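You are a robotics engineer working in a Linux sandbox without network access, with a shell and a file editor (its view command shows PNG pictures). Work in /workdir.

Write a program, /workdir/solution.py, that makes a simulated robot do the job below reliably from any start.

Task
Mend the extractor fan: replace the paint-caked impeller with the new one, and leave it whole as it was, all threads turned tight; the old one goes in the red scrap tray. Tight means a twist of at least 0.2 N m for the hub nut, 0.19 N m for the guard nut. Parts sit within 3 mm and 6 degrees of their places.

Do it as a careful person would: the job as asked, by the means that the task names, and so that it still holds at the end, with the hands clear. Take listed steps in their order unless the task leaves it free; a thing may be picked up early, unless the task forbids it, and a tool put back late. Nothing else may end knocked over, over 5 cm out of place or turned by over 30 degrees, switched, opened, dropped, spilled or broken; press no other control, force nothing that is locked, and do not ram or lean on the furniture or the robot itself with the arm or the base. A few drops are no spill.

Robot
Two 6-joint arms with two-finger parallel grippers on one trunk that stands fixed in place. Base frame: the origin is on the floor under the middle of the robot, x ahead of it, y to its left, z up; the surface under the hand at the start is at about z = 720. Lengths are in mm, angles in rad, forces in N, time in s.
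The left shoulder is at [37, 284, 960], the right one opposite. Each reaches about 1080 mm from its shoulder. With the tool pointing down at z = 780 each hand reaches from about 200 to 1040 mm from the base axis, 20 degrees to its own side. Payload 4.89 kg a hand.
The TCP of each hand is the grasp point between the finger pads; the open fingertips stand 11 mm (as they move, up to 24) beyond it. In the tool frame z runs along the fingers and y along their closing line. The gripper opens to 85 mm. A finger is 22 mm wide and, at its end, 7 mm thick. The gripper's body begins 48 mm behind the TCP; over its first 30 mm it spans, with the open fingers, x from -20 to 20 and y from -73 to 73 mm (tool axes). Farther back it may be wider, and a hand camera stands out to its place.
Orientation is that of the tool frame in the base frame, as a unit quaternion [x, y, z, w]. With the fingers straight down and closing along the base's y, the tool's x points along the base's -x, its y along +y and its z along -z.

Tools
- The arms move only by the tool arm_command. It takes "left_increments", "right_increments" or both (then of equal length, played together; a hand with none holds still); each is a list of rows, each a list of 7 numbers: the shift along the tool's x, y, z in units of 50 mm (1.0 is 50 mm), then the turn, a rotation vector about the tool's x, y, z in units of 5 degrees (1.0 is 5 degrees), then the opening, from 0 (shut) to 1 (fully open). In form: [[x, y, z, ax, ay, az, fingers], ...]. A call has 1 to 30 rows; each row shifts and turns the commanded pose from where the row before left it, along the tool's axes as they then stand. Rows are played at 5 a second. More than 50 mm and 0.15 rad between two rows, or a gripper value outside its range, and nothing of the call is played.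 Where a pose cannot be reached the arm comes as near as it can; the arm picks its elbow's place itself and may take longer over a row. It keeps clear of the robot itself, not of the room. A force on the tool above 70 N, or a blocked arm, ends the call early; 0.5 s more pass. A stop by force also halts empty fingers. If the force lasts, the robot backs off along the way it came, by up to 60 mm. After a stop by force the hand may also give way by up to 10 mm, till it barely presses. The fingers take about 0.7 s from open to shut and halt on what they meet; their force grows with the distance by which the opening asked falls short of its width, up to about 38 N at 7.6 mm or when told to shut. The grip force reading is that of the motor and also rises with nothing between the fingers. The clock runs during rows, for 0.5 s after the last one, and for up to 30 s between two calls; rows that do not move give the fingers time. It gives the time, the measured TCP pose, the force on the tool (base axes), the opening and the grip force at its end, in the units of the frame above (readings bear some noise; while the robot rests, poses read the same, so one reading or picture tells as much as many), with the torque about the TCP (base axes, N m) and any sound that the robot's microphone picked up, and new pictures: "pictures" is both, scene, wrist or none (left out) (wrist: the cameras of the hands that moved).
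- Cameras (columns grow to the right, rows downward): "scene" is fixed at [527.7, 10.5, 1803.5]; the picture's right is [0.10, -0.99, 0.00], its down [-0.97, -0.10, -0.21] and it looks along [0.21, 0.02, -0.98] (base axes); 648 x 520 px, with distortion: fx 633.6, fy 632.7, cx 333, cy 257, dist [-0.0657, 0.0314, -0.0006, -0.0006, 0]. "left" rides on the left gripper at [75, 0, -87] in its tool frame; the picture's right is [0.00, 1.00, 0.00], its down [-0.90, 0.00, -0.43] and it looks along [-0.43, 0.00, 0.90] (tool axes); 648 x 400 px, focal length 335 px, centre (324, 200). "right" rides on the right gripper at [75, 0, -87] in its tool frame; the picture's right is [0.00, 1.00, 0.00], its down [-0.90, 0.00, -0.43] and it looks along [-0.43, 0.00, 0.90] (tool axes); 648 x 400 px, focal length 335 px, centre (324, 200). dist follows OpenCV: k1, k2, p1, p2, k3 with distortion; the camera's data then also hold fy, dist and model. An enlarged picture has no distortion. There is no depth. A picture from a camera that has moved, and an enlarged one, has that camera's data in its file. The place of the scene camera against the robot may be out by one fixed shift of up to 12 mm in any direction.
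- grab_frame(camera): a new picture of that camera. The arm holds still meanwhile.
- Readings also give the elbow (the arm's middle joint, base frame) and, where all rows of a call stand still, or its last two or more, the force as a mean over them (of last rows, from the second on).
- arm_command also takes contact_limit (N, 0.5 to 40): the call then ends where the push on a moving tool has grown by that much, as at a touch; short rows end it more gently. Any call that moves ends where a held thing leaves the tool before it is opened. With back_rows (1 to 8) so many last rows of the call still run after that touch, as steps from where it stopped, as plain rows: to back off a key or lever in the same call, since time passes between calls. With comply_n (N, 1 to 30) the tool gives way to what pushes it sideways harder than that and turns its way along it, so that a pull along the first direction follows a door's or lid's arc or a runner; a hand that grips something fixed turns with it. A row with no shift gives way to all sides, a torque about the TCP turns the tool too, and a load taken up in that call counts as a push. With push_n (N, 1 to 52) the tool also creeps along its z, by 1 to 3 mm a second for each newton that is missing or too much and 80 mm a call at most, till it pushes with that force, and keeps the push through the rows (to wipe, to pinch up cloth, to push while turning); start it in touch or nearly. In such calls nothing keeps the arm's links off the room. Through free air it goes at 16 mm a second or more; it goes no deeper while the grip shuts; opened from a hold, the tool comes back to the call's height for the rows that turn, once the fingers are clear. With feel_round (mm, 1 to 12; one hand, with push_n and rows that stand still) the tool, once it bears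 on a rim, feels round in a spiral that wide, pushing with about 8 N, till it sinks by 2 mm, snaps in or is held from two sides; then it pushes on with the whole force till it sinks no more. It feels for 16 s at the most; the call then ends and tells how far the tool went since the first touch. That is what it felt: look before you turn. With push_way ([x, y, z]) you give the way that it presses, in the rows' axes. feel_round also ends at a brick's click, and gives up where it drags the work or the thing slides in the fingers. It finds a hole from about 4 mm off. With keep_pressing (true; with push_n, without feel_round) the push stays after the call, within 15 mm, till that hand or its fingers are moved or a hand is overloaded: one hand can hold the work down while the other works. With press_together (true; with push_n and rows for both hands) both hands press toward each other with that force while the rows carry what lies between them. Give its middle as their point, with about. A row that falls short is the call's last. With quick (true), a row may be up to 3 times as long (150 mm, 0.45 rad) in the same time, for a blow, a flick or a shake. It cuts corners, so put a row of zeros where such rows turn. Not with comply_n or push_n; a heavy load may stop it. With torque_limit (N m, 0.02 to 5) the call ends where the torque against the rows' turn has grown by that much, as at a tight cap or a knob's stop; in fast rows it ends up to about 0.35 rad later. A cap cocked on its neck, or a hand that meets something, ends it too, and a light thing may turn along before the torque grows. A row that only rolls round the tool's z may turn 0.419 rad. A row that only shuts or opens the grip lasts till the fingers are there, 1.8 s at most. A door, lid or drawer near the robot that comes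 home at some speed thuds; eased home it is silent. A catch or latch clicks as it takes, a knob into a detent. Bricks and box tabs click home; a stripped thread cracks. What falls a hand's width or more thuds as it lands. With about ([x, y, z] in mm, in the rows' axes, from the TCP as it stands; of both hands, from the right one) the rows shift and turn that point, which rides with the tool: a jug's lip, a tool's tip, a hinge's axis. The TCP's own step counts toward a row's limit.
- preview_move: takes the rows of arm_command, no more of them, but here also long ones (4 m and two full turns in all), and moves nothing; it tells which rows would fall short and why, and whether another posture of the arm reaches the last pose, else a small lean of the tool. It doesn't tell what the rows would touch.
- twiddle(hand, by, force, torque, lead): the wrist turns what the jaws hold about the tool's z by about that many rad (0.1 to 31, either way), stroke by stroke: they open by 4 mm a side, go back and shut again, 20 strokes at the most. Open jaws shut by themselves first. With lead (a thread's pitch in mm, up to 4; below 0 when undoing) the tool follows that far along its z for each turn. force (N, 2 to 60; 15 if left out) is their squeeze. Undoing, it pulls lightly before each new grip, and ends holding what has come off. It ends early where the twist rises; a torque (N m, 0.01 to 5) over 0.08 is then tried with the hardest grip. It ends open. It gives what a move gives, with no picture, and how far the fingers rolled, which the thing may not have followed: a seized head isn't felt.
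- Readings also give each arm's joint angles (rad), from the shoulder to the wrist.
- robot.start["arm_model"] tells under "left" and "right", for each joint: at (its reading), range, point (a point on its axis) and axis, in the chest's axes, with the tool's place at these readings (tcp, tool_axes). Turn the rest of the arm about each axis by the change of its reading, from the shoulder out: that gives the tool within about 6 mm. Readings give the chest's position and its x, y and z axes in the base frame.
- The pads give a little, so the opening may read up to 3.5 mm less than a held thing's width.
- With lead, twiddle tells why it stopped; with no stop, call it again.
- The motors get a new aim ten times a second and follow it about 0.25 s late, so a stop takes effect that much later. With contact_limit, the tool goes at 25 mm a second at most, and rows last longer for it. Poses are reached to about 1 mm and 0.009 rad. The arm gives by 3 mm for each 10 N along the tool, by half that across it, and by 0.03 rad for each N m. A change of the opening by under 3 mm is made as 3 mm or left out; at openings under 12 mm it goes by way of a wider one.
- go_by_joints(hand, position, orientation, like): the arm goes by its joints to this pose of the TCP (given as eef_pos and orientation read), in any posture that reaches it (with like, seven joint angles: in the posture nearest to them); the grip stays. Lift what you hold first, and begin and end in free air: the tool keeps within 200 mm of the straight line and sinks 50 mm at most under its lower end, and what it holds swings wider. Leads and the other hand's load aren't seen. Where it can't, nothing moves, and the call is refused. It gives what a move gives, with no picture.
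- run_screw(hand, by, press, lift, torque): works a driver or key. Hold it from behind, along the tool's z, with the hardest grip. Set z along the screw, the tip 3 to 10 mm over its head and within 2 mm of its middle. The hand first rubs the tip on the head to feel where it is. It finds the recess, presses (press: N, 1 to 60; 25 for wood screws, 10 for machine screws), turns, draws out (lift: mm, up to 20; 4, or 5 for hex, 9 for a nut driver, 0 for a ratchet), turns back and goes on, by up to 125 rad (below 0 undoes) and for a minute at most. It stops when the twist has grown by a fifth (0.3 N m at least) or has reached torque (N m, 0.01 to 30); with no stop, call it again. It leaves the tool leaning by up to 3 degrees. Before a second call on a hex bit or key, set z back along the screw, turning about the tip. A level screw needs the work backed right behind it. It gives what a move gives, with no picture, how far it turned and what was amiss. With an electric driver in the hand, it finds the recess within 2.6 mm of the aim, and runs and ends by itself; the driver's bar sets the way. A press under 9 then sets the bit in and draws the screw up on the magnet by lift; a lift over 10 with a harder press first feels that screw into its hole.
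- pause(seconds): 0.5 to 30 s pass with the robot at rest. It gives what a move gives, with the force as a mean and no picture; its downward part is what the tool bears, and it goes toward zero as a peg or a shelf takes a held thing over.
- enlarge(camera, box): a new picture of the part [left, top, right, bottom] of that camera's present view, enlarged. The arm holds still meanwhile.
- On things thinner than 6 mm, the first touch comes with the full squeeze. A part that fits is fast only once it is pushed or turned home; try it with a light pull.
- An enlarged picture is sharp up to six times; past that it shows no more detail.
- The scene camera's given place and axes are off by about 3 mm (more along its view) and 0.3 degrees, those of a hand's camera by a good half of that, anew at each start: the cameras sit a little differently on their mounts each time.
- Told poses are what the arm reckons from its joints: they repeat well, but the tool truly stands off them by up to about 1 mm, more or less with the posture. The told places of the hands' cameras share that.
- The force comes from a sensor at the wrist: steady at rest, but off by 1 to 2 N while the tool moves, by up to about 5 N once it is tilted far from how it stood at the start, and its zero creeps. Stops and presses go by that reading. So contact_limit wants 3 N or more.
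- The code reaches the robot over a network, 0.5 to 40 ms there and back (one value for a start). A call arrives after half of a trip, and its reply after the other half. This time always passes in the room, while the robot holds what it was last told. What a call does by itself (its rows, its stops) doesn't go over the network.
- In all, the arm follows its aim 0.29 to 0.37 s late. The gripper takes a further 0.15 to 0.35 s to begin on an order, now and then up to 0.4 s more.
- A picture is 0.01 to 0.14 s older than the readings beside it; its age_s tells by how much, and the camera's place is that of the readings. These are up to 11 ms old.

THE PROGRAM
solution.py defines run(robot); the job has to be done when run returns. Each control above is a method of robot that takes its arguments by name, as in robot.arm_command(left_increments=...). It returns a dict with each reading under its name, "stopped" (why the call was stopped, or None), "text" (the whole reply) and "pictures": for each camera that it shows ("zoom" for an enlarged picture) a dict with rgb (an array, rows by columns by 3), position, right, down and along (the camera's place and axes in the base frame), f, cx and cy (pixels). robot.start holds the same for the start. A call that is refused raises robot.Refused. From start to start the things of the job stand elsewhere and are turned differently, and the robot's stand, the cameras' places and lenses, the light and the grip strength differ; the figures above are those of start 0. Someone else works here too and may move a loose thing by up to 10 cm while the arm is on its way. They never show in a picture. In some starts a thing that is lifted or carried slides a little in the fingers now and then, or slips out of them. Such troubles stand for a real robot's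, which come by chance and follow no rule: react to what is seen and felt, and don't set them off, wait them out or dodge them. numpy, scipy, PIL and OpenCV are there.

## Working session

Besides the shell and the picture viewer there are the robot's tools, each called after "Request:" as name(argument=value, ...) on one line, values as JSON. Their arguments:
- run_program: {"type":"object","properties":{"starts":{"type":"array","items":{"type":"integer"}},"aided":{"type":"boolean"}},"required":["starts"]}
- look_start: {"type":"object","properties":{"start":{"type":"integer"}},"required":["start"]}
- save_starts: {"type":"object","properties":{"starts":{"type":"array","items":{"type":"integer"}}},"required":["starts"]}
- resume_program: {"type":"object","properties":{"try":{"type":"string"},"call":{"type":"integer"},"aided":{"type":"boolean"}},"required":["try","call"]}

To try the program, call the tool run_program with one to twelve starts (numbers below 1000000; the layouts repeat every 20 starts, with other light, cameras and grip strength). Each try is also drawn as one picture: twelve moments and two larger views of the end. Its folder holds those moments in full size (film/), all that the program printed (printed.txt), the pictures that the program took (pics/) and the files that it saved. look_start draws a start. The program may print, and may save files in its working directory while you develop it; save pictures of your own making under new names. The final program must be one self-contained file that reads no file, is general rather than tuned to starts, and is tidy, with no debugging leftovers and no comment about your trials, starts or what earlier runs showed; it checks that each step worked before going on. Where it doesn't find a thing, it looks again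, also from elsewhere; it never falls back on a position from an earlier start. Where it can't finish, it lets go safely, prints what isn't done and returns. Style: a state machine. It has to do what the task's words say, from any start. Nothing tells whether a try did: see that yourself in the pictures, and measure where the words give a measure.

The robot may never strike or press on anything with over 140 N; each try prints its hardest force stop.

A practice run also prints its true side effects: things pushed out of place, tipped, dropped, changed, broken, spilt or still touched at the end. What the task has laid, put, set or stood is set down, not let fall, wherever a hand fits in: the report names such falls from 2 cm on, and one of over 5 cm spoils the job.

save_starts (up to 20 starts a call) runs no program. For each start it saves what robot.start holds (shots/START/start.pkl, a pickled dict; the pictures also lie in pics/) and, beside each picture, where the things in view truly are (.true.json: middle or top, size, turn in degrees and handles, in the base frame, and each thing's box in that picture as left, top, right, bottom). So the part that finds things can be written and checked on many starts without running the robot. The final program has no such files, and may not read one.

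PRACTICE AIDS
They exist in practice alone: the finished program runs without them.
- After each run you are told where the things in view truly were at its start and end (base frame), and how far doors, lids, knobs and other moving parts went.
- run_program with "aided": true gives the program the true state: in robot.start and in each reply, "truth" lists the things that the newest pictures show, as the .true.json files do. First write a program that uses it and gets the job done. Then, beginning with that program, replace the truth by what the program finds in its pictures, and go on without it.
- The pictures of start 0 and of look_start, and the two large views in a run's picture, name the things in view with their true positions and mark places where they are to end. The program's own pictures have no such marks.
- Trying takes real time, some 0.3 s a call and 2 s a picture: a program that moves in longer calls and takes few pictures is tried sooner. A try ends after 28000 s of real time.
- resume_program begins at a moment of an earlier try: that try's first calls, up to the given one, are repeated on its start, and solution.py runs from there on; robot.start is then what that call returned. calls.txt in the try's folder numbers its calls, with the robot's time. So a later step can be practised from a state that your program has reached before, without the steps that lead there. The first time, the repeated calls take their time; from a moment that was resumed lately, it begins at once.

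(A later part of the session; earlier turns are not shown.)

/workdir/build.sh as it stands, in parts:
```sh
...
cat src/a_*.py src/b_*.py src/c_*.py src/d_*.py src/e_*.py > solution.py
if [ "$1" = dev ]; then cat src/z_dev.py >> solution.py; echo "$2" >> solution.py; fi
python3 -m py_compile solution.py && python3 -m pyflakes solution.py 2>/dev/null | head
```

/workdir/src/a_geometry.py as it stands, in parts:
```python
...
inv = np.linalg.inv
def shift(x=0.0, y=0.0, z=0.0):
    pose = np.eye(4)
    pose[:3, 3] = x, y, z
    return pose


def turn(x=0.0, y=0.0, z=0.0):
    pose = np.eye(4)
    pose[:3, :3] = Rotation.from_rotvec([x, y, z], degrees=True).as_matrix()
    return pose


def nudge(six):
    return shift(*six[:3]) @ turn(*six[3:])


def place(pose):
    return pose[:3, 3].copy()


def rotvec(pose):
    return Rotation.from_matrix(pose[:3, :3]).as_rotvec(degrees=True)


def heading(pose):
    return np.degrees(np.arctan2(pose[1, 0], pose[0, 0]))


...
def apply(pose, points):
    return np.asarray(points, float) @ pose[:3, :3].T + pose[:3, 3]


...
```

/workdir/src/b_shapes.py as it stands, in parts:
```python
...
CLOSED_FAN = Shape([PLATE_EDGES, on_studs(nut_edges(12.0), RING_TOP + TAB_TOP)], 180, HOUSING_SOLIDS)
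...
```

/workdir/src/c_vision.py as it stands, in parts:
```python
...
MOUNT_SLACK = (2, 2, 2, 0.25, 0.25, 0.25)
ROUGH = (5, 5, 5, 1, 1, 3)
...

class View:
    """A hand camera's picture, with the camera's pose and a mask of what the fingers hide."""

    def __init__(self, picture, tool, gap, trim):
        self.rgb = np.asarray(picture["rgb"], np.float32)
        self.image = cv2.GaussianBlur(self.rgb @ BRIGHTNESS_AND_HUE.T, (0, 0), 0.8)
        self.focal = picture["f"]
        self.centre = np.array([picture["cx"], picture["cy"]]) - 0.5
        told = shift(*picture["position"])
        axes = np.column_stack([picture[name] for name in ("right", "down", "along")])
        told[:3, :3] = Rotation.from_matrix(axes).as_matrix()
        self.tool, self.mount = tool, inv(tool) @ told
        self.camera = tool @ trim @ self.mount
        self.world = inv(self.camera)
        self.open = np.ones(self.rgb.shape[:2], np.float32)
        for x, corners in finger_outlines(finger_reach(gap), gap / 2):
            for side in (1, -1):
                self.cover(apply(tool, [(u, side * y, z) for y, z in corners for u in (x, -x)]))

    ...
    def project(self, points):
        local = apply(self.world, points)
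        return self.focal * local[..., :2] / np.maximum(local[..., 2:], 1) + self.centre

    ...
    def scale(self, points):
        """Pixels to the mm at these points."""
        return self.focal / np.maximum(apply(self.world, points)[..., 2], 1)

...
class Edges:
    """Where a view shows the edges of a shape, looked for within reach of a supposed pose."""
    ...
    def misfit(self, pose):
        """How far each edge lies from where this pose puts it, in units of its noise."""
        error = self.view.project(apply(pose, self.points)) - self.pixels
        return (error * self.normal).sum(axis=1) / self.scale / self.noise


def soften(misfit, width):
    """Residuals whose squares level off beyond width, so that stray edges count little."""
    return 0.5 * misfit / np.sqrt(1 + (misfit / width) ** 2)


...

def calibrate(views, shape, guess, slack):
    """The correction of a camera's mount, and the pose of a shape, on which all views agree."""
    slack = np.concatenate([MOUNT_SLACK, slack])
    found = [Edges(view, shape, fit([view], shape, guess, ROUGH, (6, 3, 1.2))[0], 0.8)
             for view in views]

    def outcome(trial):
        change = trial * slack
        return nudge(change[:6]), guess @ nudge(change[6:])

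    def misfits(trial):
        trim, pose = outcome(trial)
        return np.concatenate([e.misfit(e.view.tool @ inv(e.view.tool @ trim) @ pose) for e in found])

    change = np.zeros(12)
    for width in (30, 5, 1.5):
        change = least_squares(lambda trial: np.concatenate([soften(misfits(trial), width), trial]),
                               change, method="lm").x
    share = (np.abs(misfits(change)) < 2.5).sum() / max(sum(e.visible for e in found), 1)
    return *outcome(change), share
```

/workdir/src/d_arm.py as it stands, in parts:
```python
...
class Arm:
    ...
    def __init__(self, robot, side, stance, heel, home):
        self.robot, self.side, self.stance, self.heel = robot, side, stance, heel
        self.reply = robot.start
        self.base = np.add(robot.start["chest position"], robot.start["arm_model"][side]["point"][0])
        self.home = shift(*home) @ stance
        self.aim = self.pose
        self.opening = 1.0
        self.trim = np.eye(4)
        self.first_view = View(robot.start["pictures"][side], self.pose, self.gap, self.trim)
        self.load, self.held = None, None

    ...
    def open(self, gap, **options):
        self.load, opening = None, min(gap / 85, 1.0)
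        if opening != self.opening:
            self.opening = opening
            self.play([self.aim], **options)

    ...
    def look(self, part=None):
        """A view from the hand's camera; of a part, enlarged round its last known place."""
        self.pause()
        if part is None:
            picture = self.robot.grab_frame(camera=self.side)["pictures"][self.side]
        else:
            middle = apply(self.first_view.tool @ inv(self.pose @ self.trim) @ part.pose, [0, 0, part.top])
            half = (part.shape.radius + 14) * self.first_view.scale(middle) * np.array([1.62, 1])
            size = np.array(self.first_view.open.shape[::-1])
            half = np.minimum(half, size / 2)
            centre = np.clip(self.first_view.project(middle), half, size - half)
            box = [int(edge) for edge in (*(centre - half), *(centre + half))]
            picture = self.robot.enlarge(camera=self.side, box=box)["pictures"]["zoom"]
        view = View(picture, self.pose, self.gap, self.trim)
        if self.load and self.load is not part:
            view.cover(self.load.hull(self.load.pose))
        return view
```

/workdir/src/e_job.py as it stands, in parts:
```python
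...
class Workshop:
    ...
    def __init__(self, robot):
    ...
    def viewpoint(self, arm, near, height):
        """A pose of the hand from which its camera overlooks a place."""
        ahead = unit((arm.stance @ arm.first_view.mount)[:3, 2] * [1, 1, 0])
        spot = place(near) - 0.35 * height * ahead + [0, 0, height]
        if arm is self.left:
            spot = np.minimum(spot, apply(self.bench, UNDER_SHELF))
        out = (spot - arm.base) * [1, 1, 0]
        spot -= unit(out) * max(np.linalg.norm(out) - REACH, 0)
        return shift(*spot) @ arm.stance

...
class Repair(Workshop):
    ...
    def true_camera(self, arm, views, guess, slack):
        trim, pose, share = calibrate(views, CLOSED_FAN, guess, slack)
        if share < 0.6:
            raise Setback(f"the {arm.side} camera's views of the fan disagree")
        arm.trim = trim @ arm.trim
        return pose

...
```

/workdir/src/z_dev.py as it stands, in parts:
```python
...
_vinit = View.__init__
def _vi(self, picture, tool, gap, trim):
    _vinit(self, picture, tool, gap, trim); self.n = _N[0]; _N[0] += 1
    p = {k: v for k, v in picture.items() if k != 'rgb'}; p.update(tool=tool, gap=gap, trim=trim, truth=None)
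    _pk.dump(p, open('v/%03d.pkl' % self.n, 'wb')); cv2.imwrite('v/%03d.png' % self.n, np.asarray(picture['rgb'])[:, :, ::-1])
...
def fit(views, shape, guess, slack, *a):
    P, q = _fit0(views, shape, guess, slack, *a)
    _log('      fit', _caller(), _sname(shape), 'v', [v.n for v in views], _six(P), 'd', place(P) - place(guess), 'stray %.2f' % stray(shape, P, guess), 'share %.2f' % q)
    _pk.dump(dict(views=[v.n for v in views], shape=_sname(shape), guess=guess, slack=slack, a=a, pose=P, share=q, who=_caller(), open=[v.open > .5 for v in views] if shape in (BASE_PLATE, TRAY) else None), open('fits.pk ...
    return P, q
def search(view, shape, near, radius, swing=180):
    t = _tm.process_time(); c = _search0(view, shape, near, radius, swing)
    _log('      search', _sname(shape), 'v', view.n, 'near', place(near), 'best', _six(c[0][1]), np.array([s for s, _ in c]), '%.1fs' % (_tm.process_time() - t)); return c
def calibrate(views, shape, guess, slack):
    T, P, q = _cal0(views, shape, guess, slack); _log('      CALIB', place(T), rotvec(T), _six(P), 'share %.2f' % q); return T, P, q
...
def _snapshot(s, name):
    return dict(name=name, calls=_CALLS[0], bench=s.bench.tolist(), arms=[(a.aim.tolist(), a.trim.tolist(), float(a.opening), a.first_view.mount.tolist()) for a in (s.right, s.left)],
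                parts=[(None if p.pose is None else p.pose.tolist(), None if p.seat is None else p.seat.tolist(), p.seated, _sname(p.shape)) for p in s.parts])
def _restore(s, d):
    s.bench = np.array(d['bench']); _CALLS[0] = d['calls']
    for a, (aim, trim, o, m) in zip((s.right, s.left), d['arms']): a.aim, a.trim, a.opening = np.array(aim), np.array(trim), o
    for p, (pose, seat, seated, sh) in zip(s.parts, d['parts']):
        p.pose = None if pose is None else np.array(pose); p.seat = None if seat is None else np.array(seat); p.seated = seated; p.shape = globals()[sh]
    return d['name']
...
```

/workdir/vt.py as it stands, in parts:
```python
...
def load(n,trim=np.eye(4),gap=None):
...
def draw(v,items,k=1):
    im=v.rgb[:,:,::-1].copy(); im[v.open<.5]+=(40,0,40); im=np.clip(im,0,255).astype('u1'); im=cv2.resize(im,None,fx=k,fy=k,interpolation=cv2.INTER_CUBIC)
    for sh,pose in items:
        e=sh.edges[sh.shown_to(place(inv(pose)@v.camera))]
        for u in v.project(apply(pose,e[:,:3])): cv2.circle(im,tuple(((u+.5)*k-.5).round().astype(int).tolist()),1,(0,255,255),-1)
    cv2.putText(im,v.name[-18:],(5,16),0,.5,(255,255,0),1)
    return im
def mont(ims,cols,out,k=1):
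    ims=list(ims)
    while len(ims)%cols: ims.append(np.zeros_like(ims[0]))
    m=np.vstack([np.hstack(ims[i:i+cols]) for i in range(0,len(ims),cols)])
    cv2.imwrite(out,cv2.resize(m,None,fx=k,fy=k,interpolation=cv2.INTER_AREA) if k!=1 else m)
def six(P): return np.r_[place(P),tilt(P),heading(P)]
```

```bash
cd /workdir && cat vt.py | head -40; cat > /tmp/m.py <<'EOF'
import sys,pickle,numpy as np,glob
sys.path.insert(0,'/workdir')
exec(open('/workdir/src/a_geometry.py').read())
np.set_printoptions(suppress=True,precision=2,linewidth=200)
for run in sys.argv[1:]:
  for n in [0,2,3,4,5,6,7,10,60,61,62,63,64,65]:
    p=pickle.load(open(f'{run}/v/{n:03d}.pkl','rb'))
    told=shift(*p['position']); told[:3,:3]=Rotation.from_matrix(np.column_stack([p[k] for k in('right','down','along')])).as_matrix()
    m=inv(p['tool'])@told
    print(n,'yaw %.0f'%heading(p['tool']@turn(y=180)),place(m),rotvec(m),'f',p['f'],p['cx'],p['cy'])
EOF
python3 /tmp/m.py runs/022_start46; grep CALIB runs/022_start*/log.txt | cut -c1-170
```

```text
import pickle,glob,time,os
for f in ('a_geometry','b_shapes','c_vision'): exec(open(f'/workdir/src/{f}.py').read())
np.set_printoptions(suppress=True,precision=2,linewidth=200)
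def load(n,trim=np.eye(4),gap=None):
    p=pickle.load(open(n+'.pkl','rb'))
    if 'rgb' not in p: p['rgb']=cv2.imread(n+'.png')[:,:,::-1].copy()
    if 'tcp' in p: T=shift(*p['tcp']); T[:3,:3]=p['R']
    elif 'tool' in p: T=p['tool']
    else:
        C=shift(*p['position']); C[:3,:3]=Rotation.from_matrix(np.column_stack([p['right'],p['down'],p['along']])).as_matrix()
        M=shift(75,0,-87); M[:3,:3]=Rotation.from_matrix(np.array([[0,1,0],[-.9026,0,-.4305],[-.4305,0,.9026]]).T).as_matrix(); T=C@inv(M)
    v=View(p,T,p.get('gap',85) if gap is None else gap,p.get('trim',trim)); v.truth={}; v.name=n
    for o in p.get('truth') or []: v.truth.setdefault(o['name'],o)
    return v
def draw(v,items,k=1):
    im=v.rgb[:,:,::-1].copy(); im[v.open<.5]+=(40,0,40); im=np.clip(im,0,255).astype('u1'); im=cv2.resize(im,None,fx=k,fy=k,interpolation=cv2.INTER_CUBIC)
    for sh,pose in items:
        e=sh.edges[sh.shown_to(place(inv(pose)@v.camera))]
        for u in v.project(apply(pose,e[:,:3])): cv2.circle(im,tuple(((u+.5)*k-.5).round().astype(int).tolist()),1,(0,255,255),-1)
    cv2.putText(im,v.name[-18:],(5,16),0,.5,(255,255,0),1)
    return im
def mont(ims,cols,out,k=1):
    ims=list(ims)
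    while len(ims)%cols: ims.append(np.zeros_like(ims[0]))
    m=np.vstack([np.hstack(ims[i:i+cols]) for i in range(0,len(ims),cols)])
    cv2.imwrite(out,cv2.resize(m,None,fx=k,fy=k,interpolation=cv2.INTER_AREA) if k!=1 else m)
def six(P): return np.r_[place(P),tilt(P),heading(P)]
0 yaw -0 [ 74.1   -0.85 -88.  ] [-19.94 -20.04  88.3 ] f 335.2 324.0 200.0
2 yaw -0 [ 73.62  -0.45 -88.15] [-19.88 -19.94  88.33] f 335.2 324.0 200.0
3 yaw 146 [ 76.24   0.18 -88.26] [-20.13 -19.98  88.44] f 335.2 324.0 200.0
4 yaw 51 [ 74.69  -1.4  -88.07] [-19.93 -19.88  88.37] f 335.2 324.0 200.0
5 yaw -30 [ 74.04   0.08 -87.88] [-19.96 -20.05  88.29] f 335.2 324.0 200.0
6 yaw -124 [ 75.11   1.47 -87.93] [-20.04 -20.05  88.35] f 335.2 324.0 200.0
7 yaw -145 [ 74.89  -0.59 -86.64] [-20.08 -20.04  88.37] f 335.2 324.0 200.0
10 yaw -0 [ 73.84  -0.79 -88.2 ] [-19.84 -19.99  88.31] f 335.2 324.0 200.0
60 yaw 80 [ 75.18  -1.33 -88.27] [-19.9  -19.92  88.34] f 1264.8 325.9 203.8
61 yaw 0 [ 74.03  -0.85 -87.84] [-19.94 -20.02  88.35] f 1264.8 318.3 200.0
62 yaw 0 [ 73.93  -0.58 -87.76] [-19.98 -20.03  88.33] f 899.8 318.6 26.8
63 yaw 90 [ 75.56  -1.22 -88.01] [-19.9  -19.85  88.38] f 905.0 318.6 29.9
64 yaw -0 [ 73.87  -0.94 -87.85] [-19.91 -20.03  88.32] f 335.2 324.0 200.0
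65 yaw -0 [ 73.87  -0.94 -87.95] [-19.91 -20.03  88.32] f 899.8 330.7 34.9
runs/022_start41/log.txt:      CALIB [0.24 0.14 0.85] [-0.04  0.06  0.02] [825.5  -45.69 727.62   0.   -89.98] share 0.84
runs/022_start41/log.txt:      CALIB [-3.14  2.93  0.38] [ 0.1  -0.2  -0.01] [825.5  -45.6  727.68   0.   -90.  ] share 0.89
runs/022_start42/log.txt:      CALIB [-1.19 -0.11  2.16] [-0.02  0.05  0.27] [826.34 -95.45 727.85   0.   -90.09] share 0.88
runs/022_start42/log.txt:      CALIB [0.8  2.73 0.36] [-0.11 -0.09  0.11] [826.28 -95.41 727.85   0.   -90.08] share 0.85
runs/022_start45/log.txt:      CALIB [ 0.08 -0.43  1.85] [-0.1  -0.18 -0.11] [ 774.73 -143.81  727.84    0.    -89.98] share 0.86
runs/022_start45/log.txt:      CALIB [-0.73 -1.57  0.56] [-0.1   0.15  0.  ] [ 774.75 -143.84  727.86    0.    -89.99] share 0.85
runs/022_start46/log.txt:      CALIB [-0.3  -0.11  1.38] [-0.11  0.1  -0.1 ] [ 776.48 -146.97  727.94    0.    -89.99] share 0.81
runs/022_start46/log.txt:      CALIB [-1.43  3.69  0.16] [ 0.01 -0.2   0.1 ] [ 776.45 -146.89  727.96    0.    -90.  ] share 0.86
runs/022_start47/log.txt:      CALIB [ 1.1   0.58 -0.18] [-0.12  0.25 -0.12] [ 875.73 -143.88  728.1     0.    -89.92] share 0.84
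runs/022_start47/log.txt:      CALIB [ 2.68 -1.05 -0.  ] [-0.01 -0.1  -0.01] [ 875.7  -143.92  728.06    0.    -89.94] share 0.89
runs/022_start48/log.txt:      CALIB [-0.38  1.39 -1.11] [-0.13 -0.07 -0.19] [824.29 -95.42 727.48   0.   -89.86] share 0.87
runs/022_start48/log.txt:      CALIB [ 1.34 -1.25  1.22] [ 0.14  0.04 -0.07] [824.27 -95.46 727.48   0.   -89.87] share 0.86
runs/022_start49/log.txt:      CALIB [ 1.06 -1.63  0.58] [-0.07  0.01  0.07] [776.72 -94.48 727.71   0.   -90.03] share 0.77
runs/022_start49/log.txt:      CALIB [-0.43 -0.08 -0.32] [ 0.06 -0.12  0.31] [776.73 -94.48 727.71   0.   -90.02] share 0.85
runs/022_start50/log.txt:      CALIB [-1.25  1.62  1.89] [ 0.09  0.19 -0.19] [ 773.88 -144.55  727.84    0.    -90.01] share 0.82
runs/022_start50/log.txt:      CALIB [ 3.81 -2.62 -4.78] [ 0.12 -0.09  0.14] [ 773.92 -144.59  727.7     0.    -90.01] share 0.85
runs/022_start51/log.txt:      CALIB [-2.92 -0.4   0.72] [-0.08  0.09  0.17] [776.31 -94.23 728.92   0.   -89.97] share 0.85
runs/022_start51/log.txt:      CALIB [1.54 1.72 0.83] [-0.11  0.01 -0.23] [776.25 -94.22 728.91   0.   -90.  ] share 0.87
runs/022_start52/log.txt:      CALIB [0.2  0.54 1.99] [-0.05  0.02 -0.21] [ 826.08 -195.4   728.15    0.    -89.89] share 0.84
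runs/022_start52/log.txt:      CALIB [0.04 2.02 0.58] [-0.26  0.08 -0.11] [ 826.04 -195.37  728.16    0.    -89.91] share 0.82
runs/022_start53/log.txt:      CALIB [-0.94  0.15 -0.09] [ 0.06 -0.01  0.22] [ 825.69 -145.43  727.5     0.    -90.15] share 0.81
runs/022_start53/log.txt:      CALIB [1.25 1.72 0.11] [-0.09 -0.1   0.19] [ 825.65 -145.42  727.48    0.    -90.14] share 0.88
runs/022_start54/log.txt:      CALIB [-0.24 -0.86  4.15] [-0.12 -0.1  -0.15] [823.97 -95.19 726.79   0.   -89.77] share 0.85
runs/022_start54/log.txt:      CALIB [-0.86  0.01 -1.36] [-0.02  0.05 -0.24] [824.   -95.17 726.78   0.   -89.8 ] share 0.88
```

```bash
cd /workdir && python3 - <<'EOF'
def edit(p,*pairs):
    s=open(p).read()
    for a,b in pairs:
        assert s.count(a)==1,(p,s.count(a),a)
        s=s.replace(a,b)
    open(p,'w').write(s)
edit('src/c_vision.py',
('''    def __init__(self, picture, tool, gap, trim):''','''    def __init__(self, picture, tool, gap, mount):'''),
('''        told = shift(*picture["position"])
        axes = np.column_stack([picture[name] for name in ("right", "down", "along")])
        told[:3, :3] = Rotation.from_matrix(axes).as_matrix()
        self.tool, self.mount = tool, inv(tool) @ told
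        self.camera = tool @ trim @ self.mount
''','''        self.tool, self.camera = tool, tool @ mount
'''),
('''class View:''','''def told_camera(picture):
    camera = shift(*picture["position"])
    axes = np.column_stack([picture[name] for name in ("right", "down", "along")])
    camera[:3, :3] = Rotation.from_matrix(axes).as_matrix()
    return camera


class View:'''))
edit('src/d_arm.py',
('''        self.trim = np.eye(4)
        self.first_view = View(robot.start["pictures"][side], self.pose, self.gap, self.trim)
''','''        self.mount = inv(self.pose) @ told_camera(robot.start["pictures"][side])
        self.finder = View(robot.start["pictures"][side], np.eye(4), self.gap, self.mount)
'''),
('''            middle = apply(self.first_view.tool @ inv(self.pose @ self.trim) @ part.pose, [0, 0, part.top])
            half = (part.shape.radius + 14) * self.first_view.scale(middle) * np.array([1.62, 1])
            size = np.array(self.first_view.open.shape[::-1])
''','''            middle = apply(inv(self.pose) @ part.pose, [0, 0, part.top])
            half = (part.shape.radius + 14) * self.finder.scale(middle) * np.array([1.62, 1])
            size = np.array(self.finder.open.shape[::-1])
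'''),
('self.first_view.project(middle)','self.finder.project(middle)'),
('View(picture, self.pose, self.gap, self.trim)','View(picture, self.pose, self.gap, self.mount)'))
edit('src/e_job.py',('arm.first_view.mount','arm.mount'),('arm.trim = trim @ arm.trim','arm.mount = trim @ arm.mount'))
edit('src/z_dev.py',
('def _vi(self, picture, tool, gap, trim):\n    _vinit(self, picture, tool, gap, trim)','def _vi(self, picture, tool, gap, mount):\n    _vinit(self, picture, tool, gap, mount)'),
('trim=trim, truth=None','mount=mount, truth=None'),
('(a.aim.tolist(), a.trim.tolist(), float(a.opening), a.first_view.mount.tolist())','(a.aim.tolist(), a.mount.tolist(), float(a.opening))'),
('''for a, (aim, trim, o, m) in zip((s.right, s.left), d['arms']): a.aim, a.trim, a.opening = np.array(aim), np.array(trim), o''',
 '''for a, (aim, m, o) in zip((s.right, s.left), d['arms']): a.aim, a.mount, a.opening = np.array(aim), np.array(m), o'''))
s=open('vt.py').read()
a=s.index('def load('); b=s.index('def draw(')
s=s[:a]+'''def load(n,mount=None):
    p=pickle.load(open(n+'.pkl','rb')); p['rgb']=cv2.imread(n+'.png')[:,:,::-1].copy()
    if mount is None: mount=p['mount'] if 'mount' in p else p['trim']@inv(p['tool'])@told_camera(p)
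    v=View(p,p['tool'],p['gap'],mount); v.name=n; v.mount=mount; v.gap=p['gap']
    return v
def fits(run):
    out=[]; f=open(run+'/fits.pkl','rb')
    while True:
        try: out.append(pickle.load(f))
        except EOFError: return out
'''+s[b:]
open('vt.py','w').write(s)
EOF
cat > /tmp/c.py <<'EOF'
exec(open('/workdir/vt.py').read())
import re,sys
for s in (41,42,45,46,47,48,49,50,51,52,53,54):
    run=f'runs/022_start{s}'; L=open(run+'/log.txt').read(); F=fits(run)
    truth=np.array(eval(re.search(r'T fan housing (\(.*\))',L).group(1))[:2])
    cal=[f for f in F if f['who'].startswith('calibrate')]
    ids=[f['views'][0] for f in cal[:4]]; guess=cal[0]['guess']
    old=calibrate([load(f'{run}/v/{i:03d}') for i in ids],CLOSED_FAN,guess,(5,5,.3,.01,.01,3))
    m0=load(f'{run}/v/000').mount
    new=calibrate([load(f'{run}/v/{i:03d}',m0) for i in ids],CLOSED_FAN,guess,(5,5,.3,.01,.01,3))
    m=new[0]@m0
    felt=np.median([[float(x) for x in re.search(r'\[ *(\S+) +(\S+)',l).groups()] for l in L.split('== STATE take off the hub nut')[1].split('== STATE')[0].splitlines() if 'is_fast<unscrew' in l],axis=0)
    print(s,'old',place(old[1])[:2]-felt,'%.2f'%old[2],'new',place(new[1])[:2]-felt,'%.2f'%new[2],'felt-true',felt-truth,'mount',place(m),rotvec(new[0]))
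    H=[]
    for f in F:
        if f['shape'].endswith('NUT') and (f['who'].startswith('bring') or f['who'].startswith('pick')):
            v=load(f'{run}/v/{f["views"][0]:03d}',m)
            if v.gap<31:
                P,q=fit([v],globals()[f['shape']],f['guess'],(1.5,1.5,.2,.3,.3,3)); H.append(place(inv(v.tool)@P)[:2])
    print('    held',np.array(H[3:11]).round(1).tolist())
EOF
python3 /tmp/c.py
```

```text
41 old [ 0.4  -0.69] 0.84 new [-0.28  0.02] 0.87 felt-true [0.1 0. ] mount [ 75.34  -0.2  -87.01] [-0.02  0.14 -0.16]
    held [[1.3, 0.2], [0.2, 0.2], [0.8, 0.2], [0.9, -0.4], [-0.1, 0.3], [-0.2, 0.3], [0.1, 0.2], [0.1, 0.2]]
42 old [ 1.34 -0.05] 0.88 new [0.01 0.07] 0.86 felt-true [ 0.  -0.4] mount [ 73.78   0.02 -86.15] [-0.    0.06  0.08]
    held [[0.2, 0.2], [0.6, 0.2], [0.6, -0.4], [-0.2, 0.0], [-0.1, -0.1], [0.3, 0.2], [0.3, -0.4], [0.5, 0.0]]
45 old [-0.17  1.09] 0.86 new [0.14 0.09] 0.87 felt-true [-0.1  0.1] mount [ 75.62  -0.83 -85.9 ] [-0.14 -0.22 -0.18]
    held [[0.6, 0.2], [0.7, 0.2], [0.4, -0.4], [0.6, -0.4], [1.0, -0.4], [1.0, -0.4], [0.0, 0.1], [-0.2, 0.1]]
46 old [ 0.68 -0.67] 0.81 new [-0.17  0.19] 0.82 felt-true [ 0.8 -1.3] mount [ 74.41   0.26 -86.76] [-0.13  0.13  0.09]
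    held [[-0.2, -0.2], [0.1, -0.1], [-0.1, 0.2], [-0.1, 0.2], [-0.2, -0.2], [-0.2, -0.3], [0.3, 0.3], [0.3, -0.3]]
47 old [0.63 0.82] 0.84 new [ 0.1  -0.12] 0.83 felt-true [0.1 0.3] mount [ 75.78   0.45 -88.34] [ 0.01  0.16 -0.22]
    held [[0.5, 0.2], [0.6, -0.3], [-0.1, 0.2], [0.1, -0.2], [0.3, 0.1], [0.4, 0.1], [-0.1, 0.1], [-0.1, -0.4]]
48 old [-1.01 -0.52] 0.87 new [-0.36  0.03] 0.85 felt-true [0.3 0.1] mount [ 75.     0.88 -88.77] [-0.12 -0.09 -0.09]
    held [[0.8, 0.0], [0.9, 0.0], [0.3, -0.1], [0.7, 0.1], [0.8, 0.2], [0.8, 0.3], [0.5, 0.1], [0.4, -0.5]]
49 old [1.42 0.52] 0.77 new [ 0.18 -0.03] 0.57 felt-true [0.3 0. ] mount [ 76.18  -1.44 -87.14] [-0.03  0.13  0.04]
    held [[0.2, -0.2], [0.2, -0.1], [0.5, 0.3], [0.4, 0.3], [0.4, 0.3], [0.2, -0.2], [0.1, 0.1], [0.1, 0.2]]
50 old [-1.02 -0.25] 0.82 new [0.21 0.31] 0.80 felt-true [-0.1  0.7] mount [ 73.81   0.81 -85.84] [ 0.    0.12 -0.36]
    held [[-0.6, 0.1], [-0.6, 0.1], [0.1, 0.1], [0.3, -0.4], [0.7, -0.3], [0.4, -0.1], [1.1, -0.4], [-1.0, 0.2]]
51 old [0.61 0.87] 0.85 new [-0.16  0.36] 0.85 felt-true [ 0.7 -0.1] mount [ 72.73   0.   -87.  ] [-0.11  0.01  0.2 ]
    held [[0.7, -0.3], [0.6, -0.3], [-0.5, 0.2], [-0.4, -0.1], [-0.2, 0.2], [-0.1, -0.2], [0.3, 0.3], [0.4, -0.3]]
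52 old [ 0.68 -0.1 ] 0.84 new [-0.36  0.02] 0.85 felt-true [ 0.4 -0.3] mount [ 75.44   0.1  -85.96] [-0.09 -0.01 -0.24]
    held [[0.5, 0.3], [0.5, -0.3], [0.5, 0.2], [0.4, -0.4], [0.6, 0.2], [0.5, 0.2], [0.5, -0.4], [0.5, -0.4]]
53 old [0.89 0.37] 0.81 new [-0.48  0.03] 0.79 felt-true [-0.2 -0.8] mount [ 74.2    0.68 -87.92] [ 0.12 -0.02  0.27]
    held [[0.3, -0.3], [0.6, -0.5], [0.5, 0.1], [0.6, -0.5], [0.5, -0.1], [0.9, -0.5], [0.3, 0.2], [0.4, -0.4]]
54 old [-0.83 -0.99] 0.85 new [0.1  0.06] 0.84 felt-true [-0.2  0.8] mount [ 74.91  -1.16 -83.79] [-0.19 -0.08 -0.02]
    held [[0.6, 0.0], [0.1, 0.1], [0.1, -0.5], [0.3, 0.1], [0.8, 0.1], [0.9, 0.1], [0.1, 0.1], [0.2, 0.0]]
```

```bash
cd /workdir && cat > /tmp/c2.py <<'EOF'
exec(open('/workdir/vt.py').read())
run='runs/022_start49'; F=fits(run)
cal=[f for f in F if f['who'].startswith('calibrate')]
ids=[f['views'][0] for f in cal[:4]]; guess=cal[0]['guess']
m0=load(f'{run}/v/000').mount
V=[load(f'{run}/v/{i:03d}',m0) for i in ids]
print(six(guess))
ims=[]
for v in V:
    P,q=fit([v],CLOSED_FAN,guess,ROUGH,(6,3,1.2)); print(six(P),q); ims.append(draw(v,[(CLOSED_FAN,P)]))
mont(ims,2,'/tmp/a.png')
EOF
python3 /tmp/c2.py
```

```text
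[777.86 -92.49 727.7    0.   -89.91]
[776.26 -94.58 730.16   1.64 -90.64] 0.5
[775.04 -91.04 728.23   0.25 -89.97] 0.8831168831168831
[778.96 -94.5  728.4    0.2  -90.05] 0.8809523809523809
[774.62 -96.66 725.31   3.81 -89.06] 0.36
```

View /tmp/a.png

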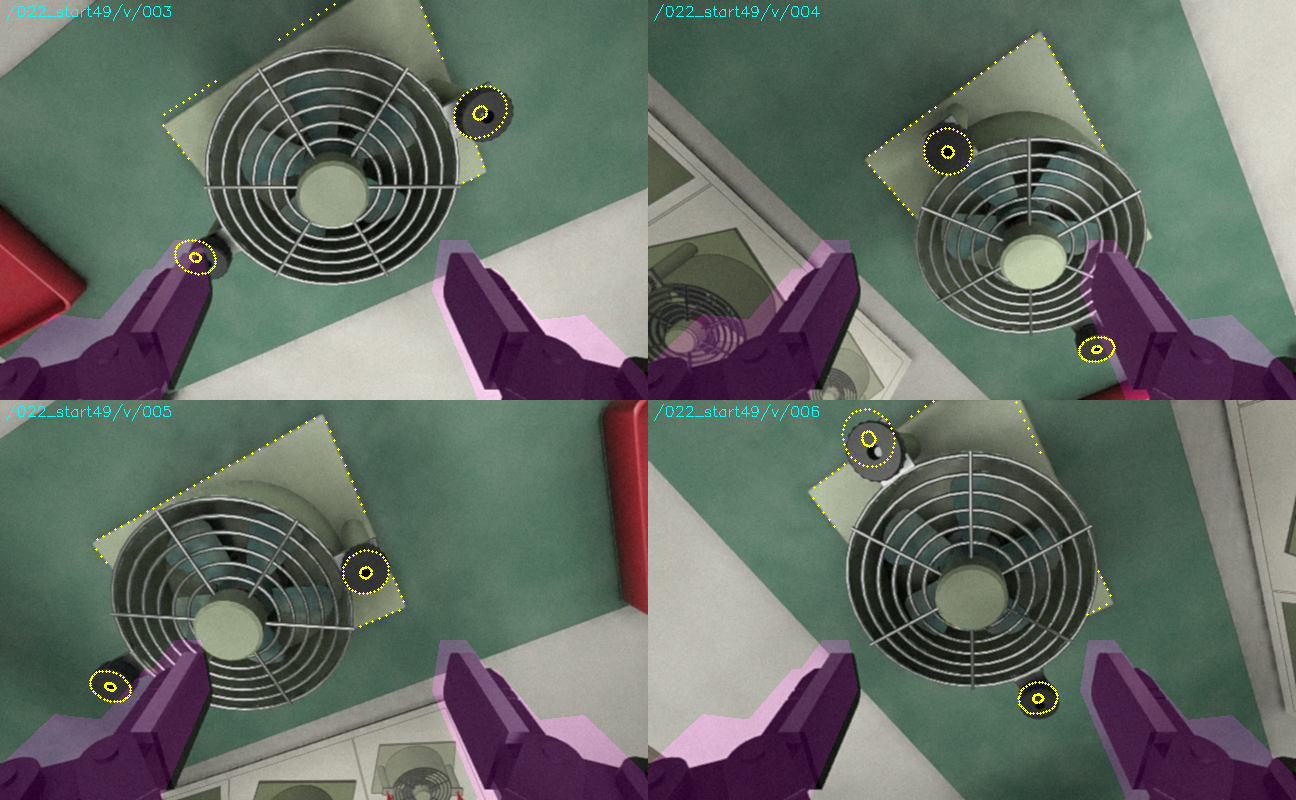

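```bash
cd /workdir && python3 - <<'EOF'
s=open('src/c_vision.py').read()
a=s.index('def calibrate(')
s=s[:a]+'''def calibrate(views, shape, guess, slack):
    """The correction of a camera's mount, and the pose of a shape, on which all views agree."""
    slack, change = np.concatenate([MOUNT_SLACK, slack]), np.zeros(12)

    def outcome(trial):
        return nudge((trial * slack)[:6]), guess @ nudge((trial * slack)[6:])

    def apparent(trial):
        trim, pose = outcome(trial)
        return [view.tool @ inv(view.tool @ trim) @ pose for view in views]

    def misfits(trial):
        return np.concatenate([edges.misfit(pose) for edges, pose in zip(found, apparent(trial))])

    poses = [fit([view], shape, search(view, shape, guess, 12, 3)[0][1], ROUGH, (3, 1.2))[0]
             for view in views]
    for reach, width in ((0.8, 20), (2.0, 4), (0.8, 1.5)):
        found = [Edges(view, shape, pose, reach) for view, pose in zip(views, poses)]
        change = least_squares(lambda trial: np.append(soften(misfits(trial), width), trial),
                               change, method="lm").x
        poses = apparent(change)
    share = (np.abs(misfits(change)) < 2.5).sum() / max(sum(edges.visible for edges in found), 1)
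    return *outcome(change), share


'''
open('src/c_vision.py','w').write(s)
EOF
cat > /tmp/c.py <<'EOF'
exec(open('/workdir/vt.py').read())
import re,sys
M={}
for s in (41,42,45,46,47,48,49,50,51,52,53,54):
    run=f'runs/022_start{s}'; L=open(run+'/log.txt').read(); F=fits(run)
    cal=[f for f in F if f['who'].startswith('calibrate')]
    ids=[f['views'][0] for f in cal[:4]]; guess=cal[0]['guess']
    m0=load(f'{run}/v/000').mount; t=time.time()
    new=calibrate([load(f'{run}/v/{i:03d}',m0) for i in ids],CLOSED_FAN,guess,(5,5,.3,.01,.01,3)); t=time.time()-t
    m=new[0]@m0
    l0=load(f'{run}/v/001').mount
    lf=calibrate([load(f'{run}/v/{f["views"][0]:03d}',l0) for f in cal[4:6]],CLOSED_FAN,new[1],(.3,.3,.3,.01,.01,.05))
    M[s]=(m,lf[0]@l0,new[1])
    felt=np.median([[float(x) for x in re.search(r'\[ *(\S+) +(\S+)',l).groups()] for l in L.split('== STATE take off the hub nut')[1].split('== STATE')[0].splitlines() if 'is_fast<unscrew' in l],axis=0)
    print(s,'new',place(new[1])[:2]-felt,'%.2f'%new[2],'mount',place(m),rotvec(new[0]),'left',place(lf[0]@l0),rotvec(lf[0]),'%.2f'%lf[2],'%.1fs'%t)
pickle.dump(M,open('/tmp/mounts.pkl','wb'))
EOF
python3 /tmp/c.py
```

```text
41 new [-0.28  0.02] 0.88 mount [ 75.36  -0.14 -86.99] [-0.02  0.14 -0.15] left [ 72.12   1.2  -86.23] [-0.04  0.06 -0.19] 0.87 0.7s
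42 new [-0.    0.07] 0.88 mount [ 73.82   0.03 -86.15] [0.   0.06 0.08] left [ 75.21   0.34 -87.01] [-0.18 -0.3   0.03] 0.81 0.3s
45 new [0.14 0.08] 0.88 mount [ 75.56  -0.91 -85.93] [-0.15 -0.21 -0.2 ] left [ 73.44  -0.32 -87.53] [-0.07  0.17 -0.08] 0.84 0.3s
46 new [-0.15  0.21] 0.85 mount [ 74.34   0.31 -86.73] [-0.12  0.14  0.1 ] left [ 74.44   2.24 -86.33] [-0.07 -0.42  0.29] 0.86 0.4s
47 new [ 0.09 -0.1 ] 0.84 mount [ 75.72   0.47 -88.32] [ 0.01  0.17 -0.21] left [ 76.37  -0.31 -88.21] [ 0.1  -0.17 -0.05] 0.91 0.3s
48 new [-0.35  0.05] 0.85 mount [ 74.99   0.87 -88.77] [-0.12 -0.09 -0.08] left [ 77.49  -0.36 -85.24] [ 0.17 -0.01  0.06] 0.84 0.3s
49 new [ 0.14 -0.02] 0.83 mount [ 76.16  -1.39 -87.17] [-0.02  0.13  0.05] left [ 74.12  -0.58 -87.82] [-0.04 -0.01  0.35] 0.84 0.3s
50 new [0.2  0.52] 0.81 mount [ 73.54   0.86 -86.07] [-0.04  0.2  -0.28] left [ 78.8   -1.35 -91.32] [0.28 0.18 0.07] 0.83 0.3s
51 new [-0.16  0.36] 0.87 mount [ 72.74  -0.   -87.  ] [-0.11  0.01  0.21] left [ 76.29   1.14 -87.12] [-0.14 -0.08 -0.14] 0.88 0.3s
52 new [-0.38  0.09] 0.89 mount [ 75.3    0.1  -85.93] [-0.11  0.03 -0.2 ] left [ 74.38   0.21 -87.22] [-0.12  0.01 -0.12] 0.83 0.3s
53 new [-0.54  0.14] 0.83 mount [ 74.15   0.57 -88.19] [0.09 0.03 0.27] left [ 74.61   0.86 -88.24] [-0.02 -0.07  0.14] 0.89 0.4s
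54 new [0.09 0.02] 0.84 mount [ 74.99  -1.2  -83.81] [-0.2  -0.09 -0.03] left [ 75.62   0.31 -87.44] [ 0.15 -0.07 -0.05] 0.87 0.3s
```

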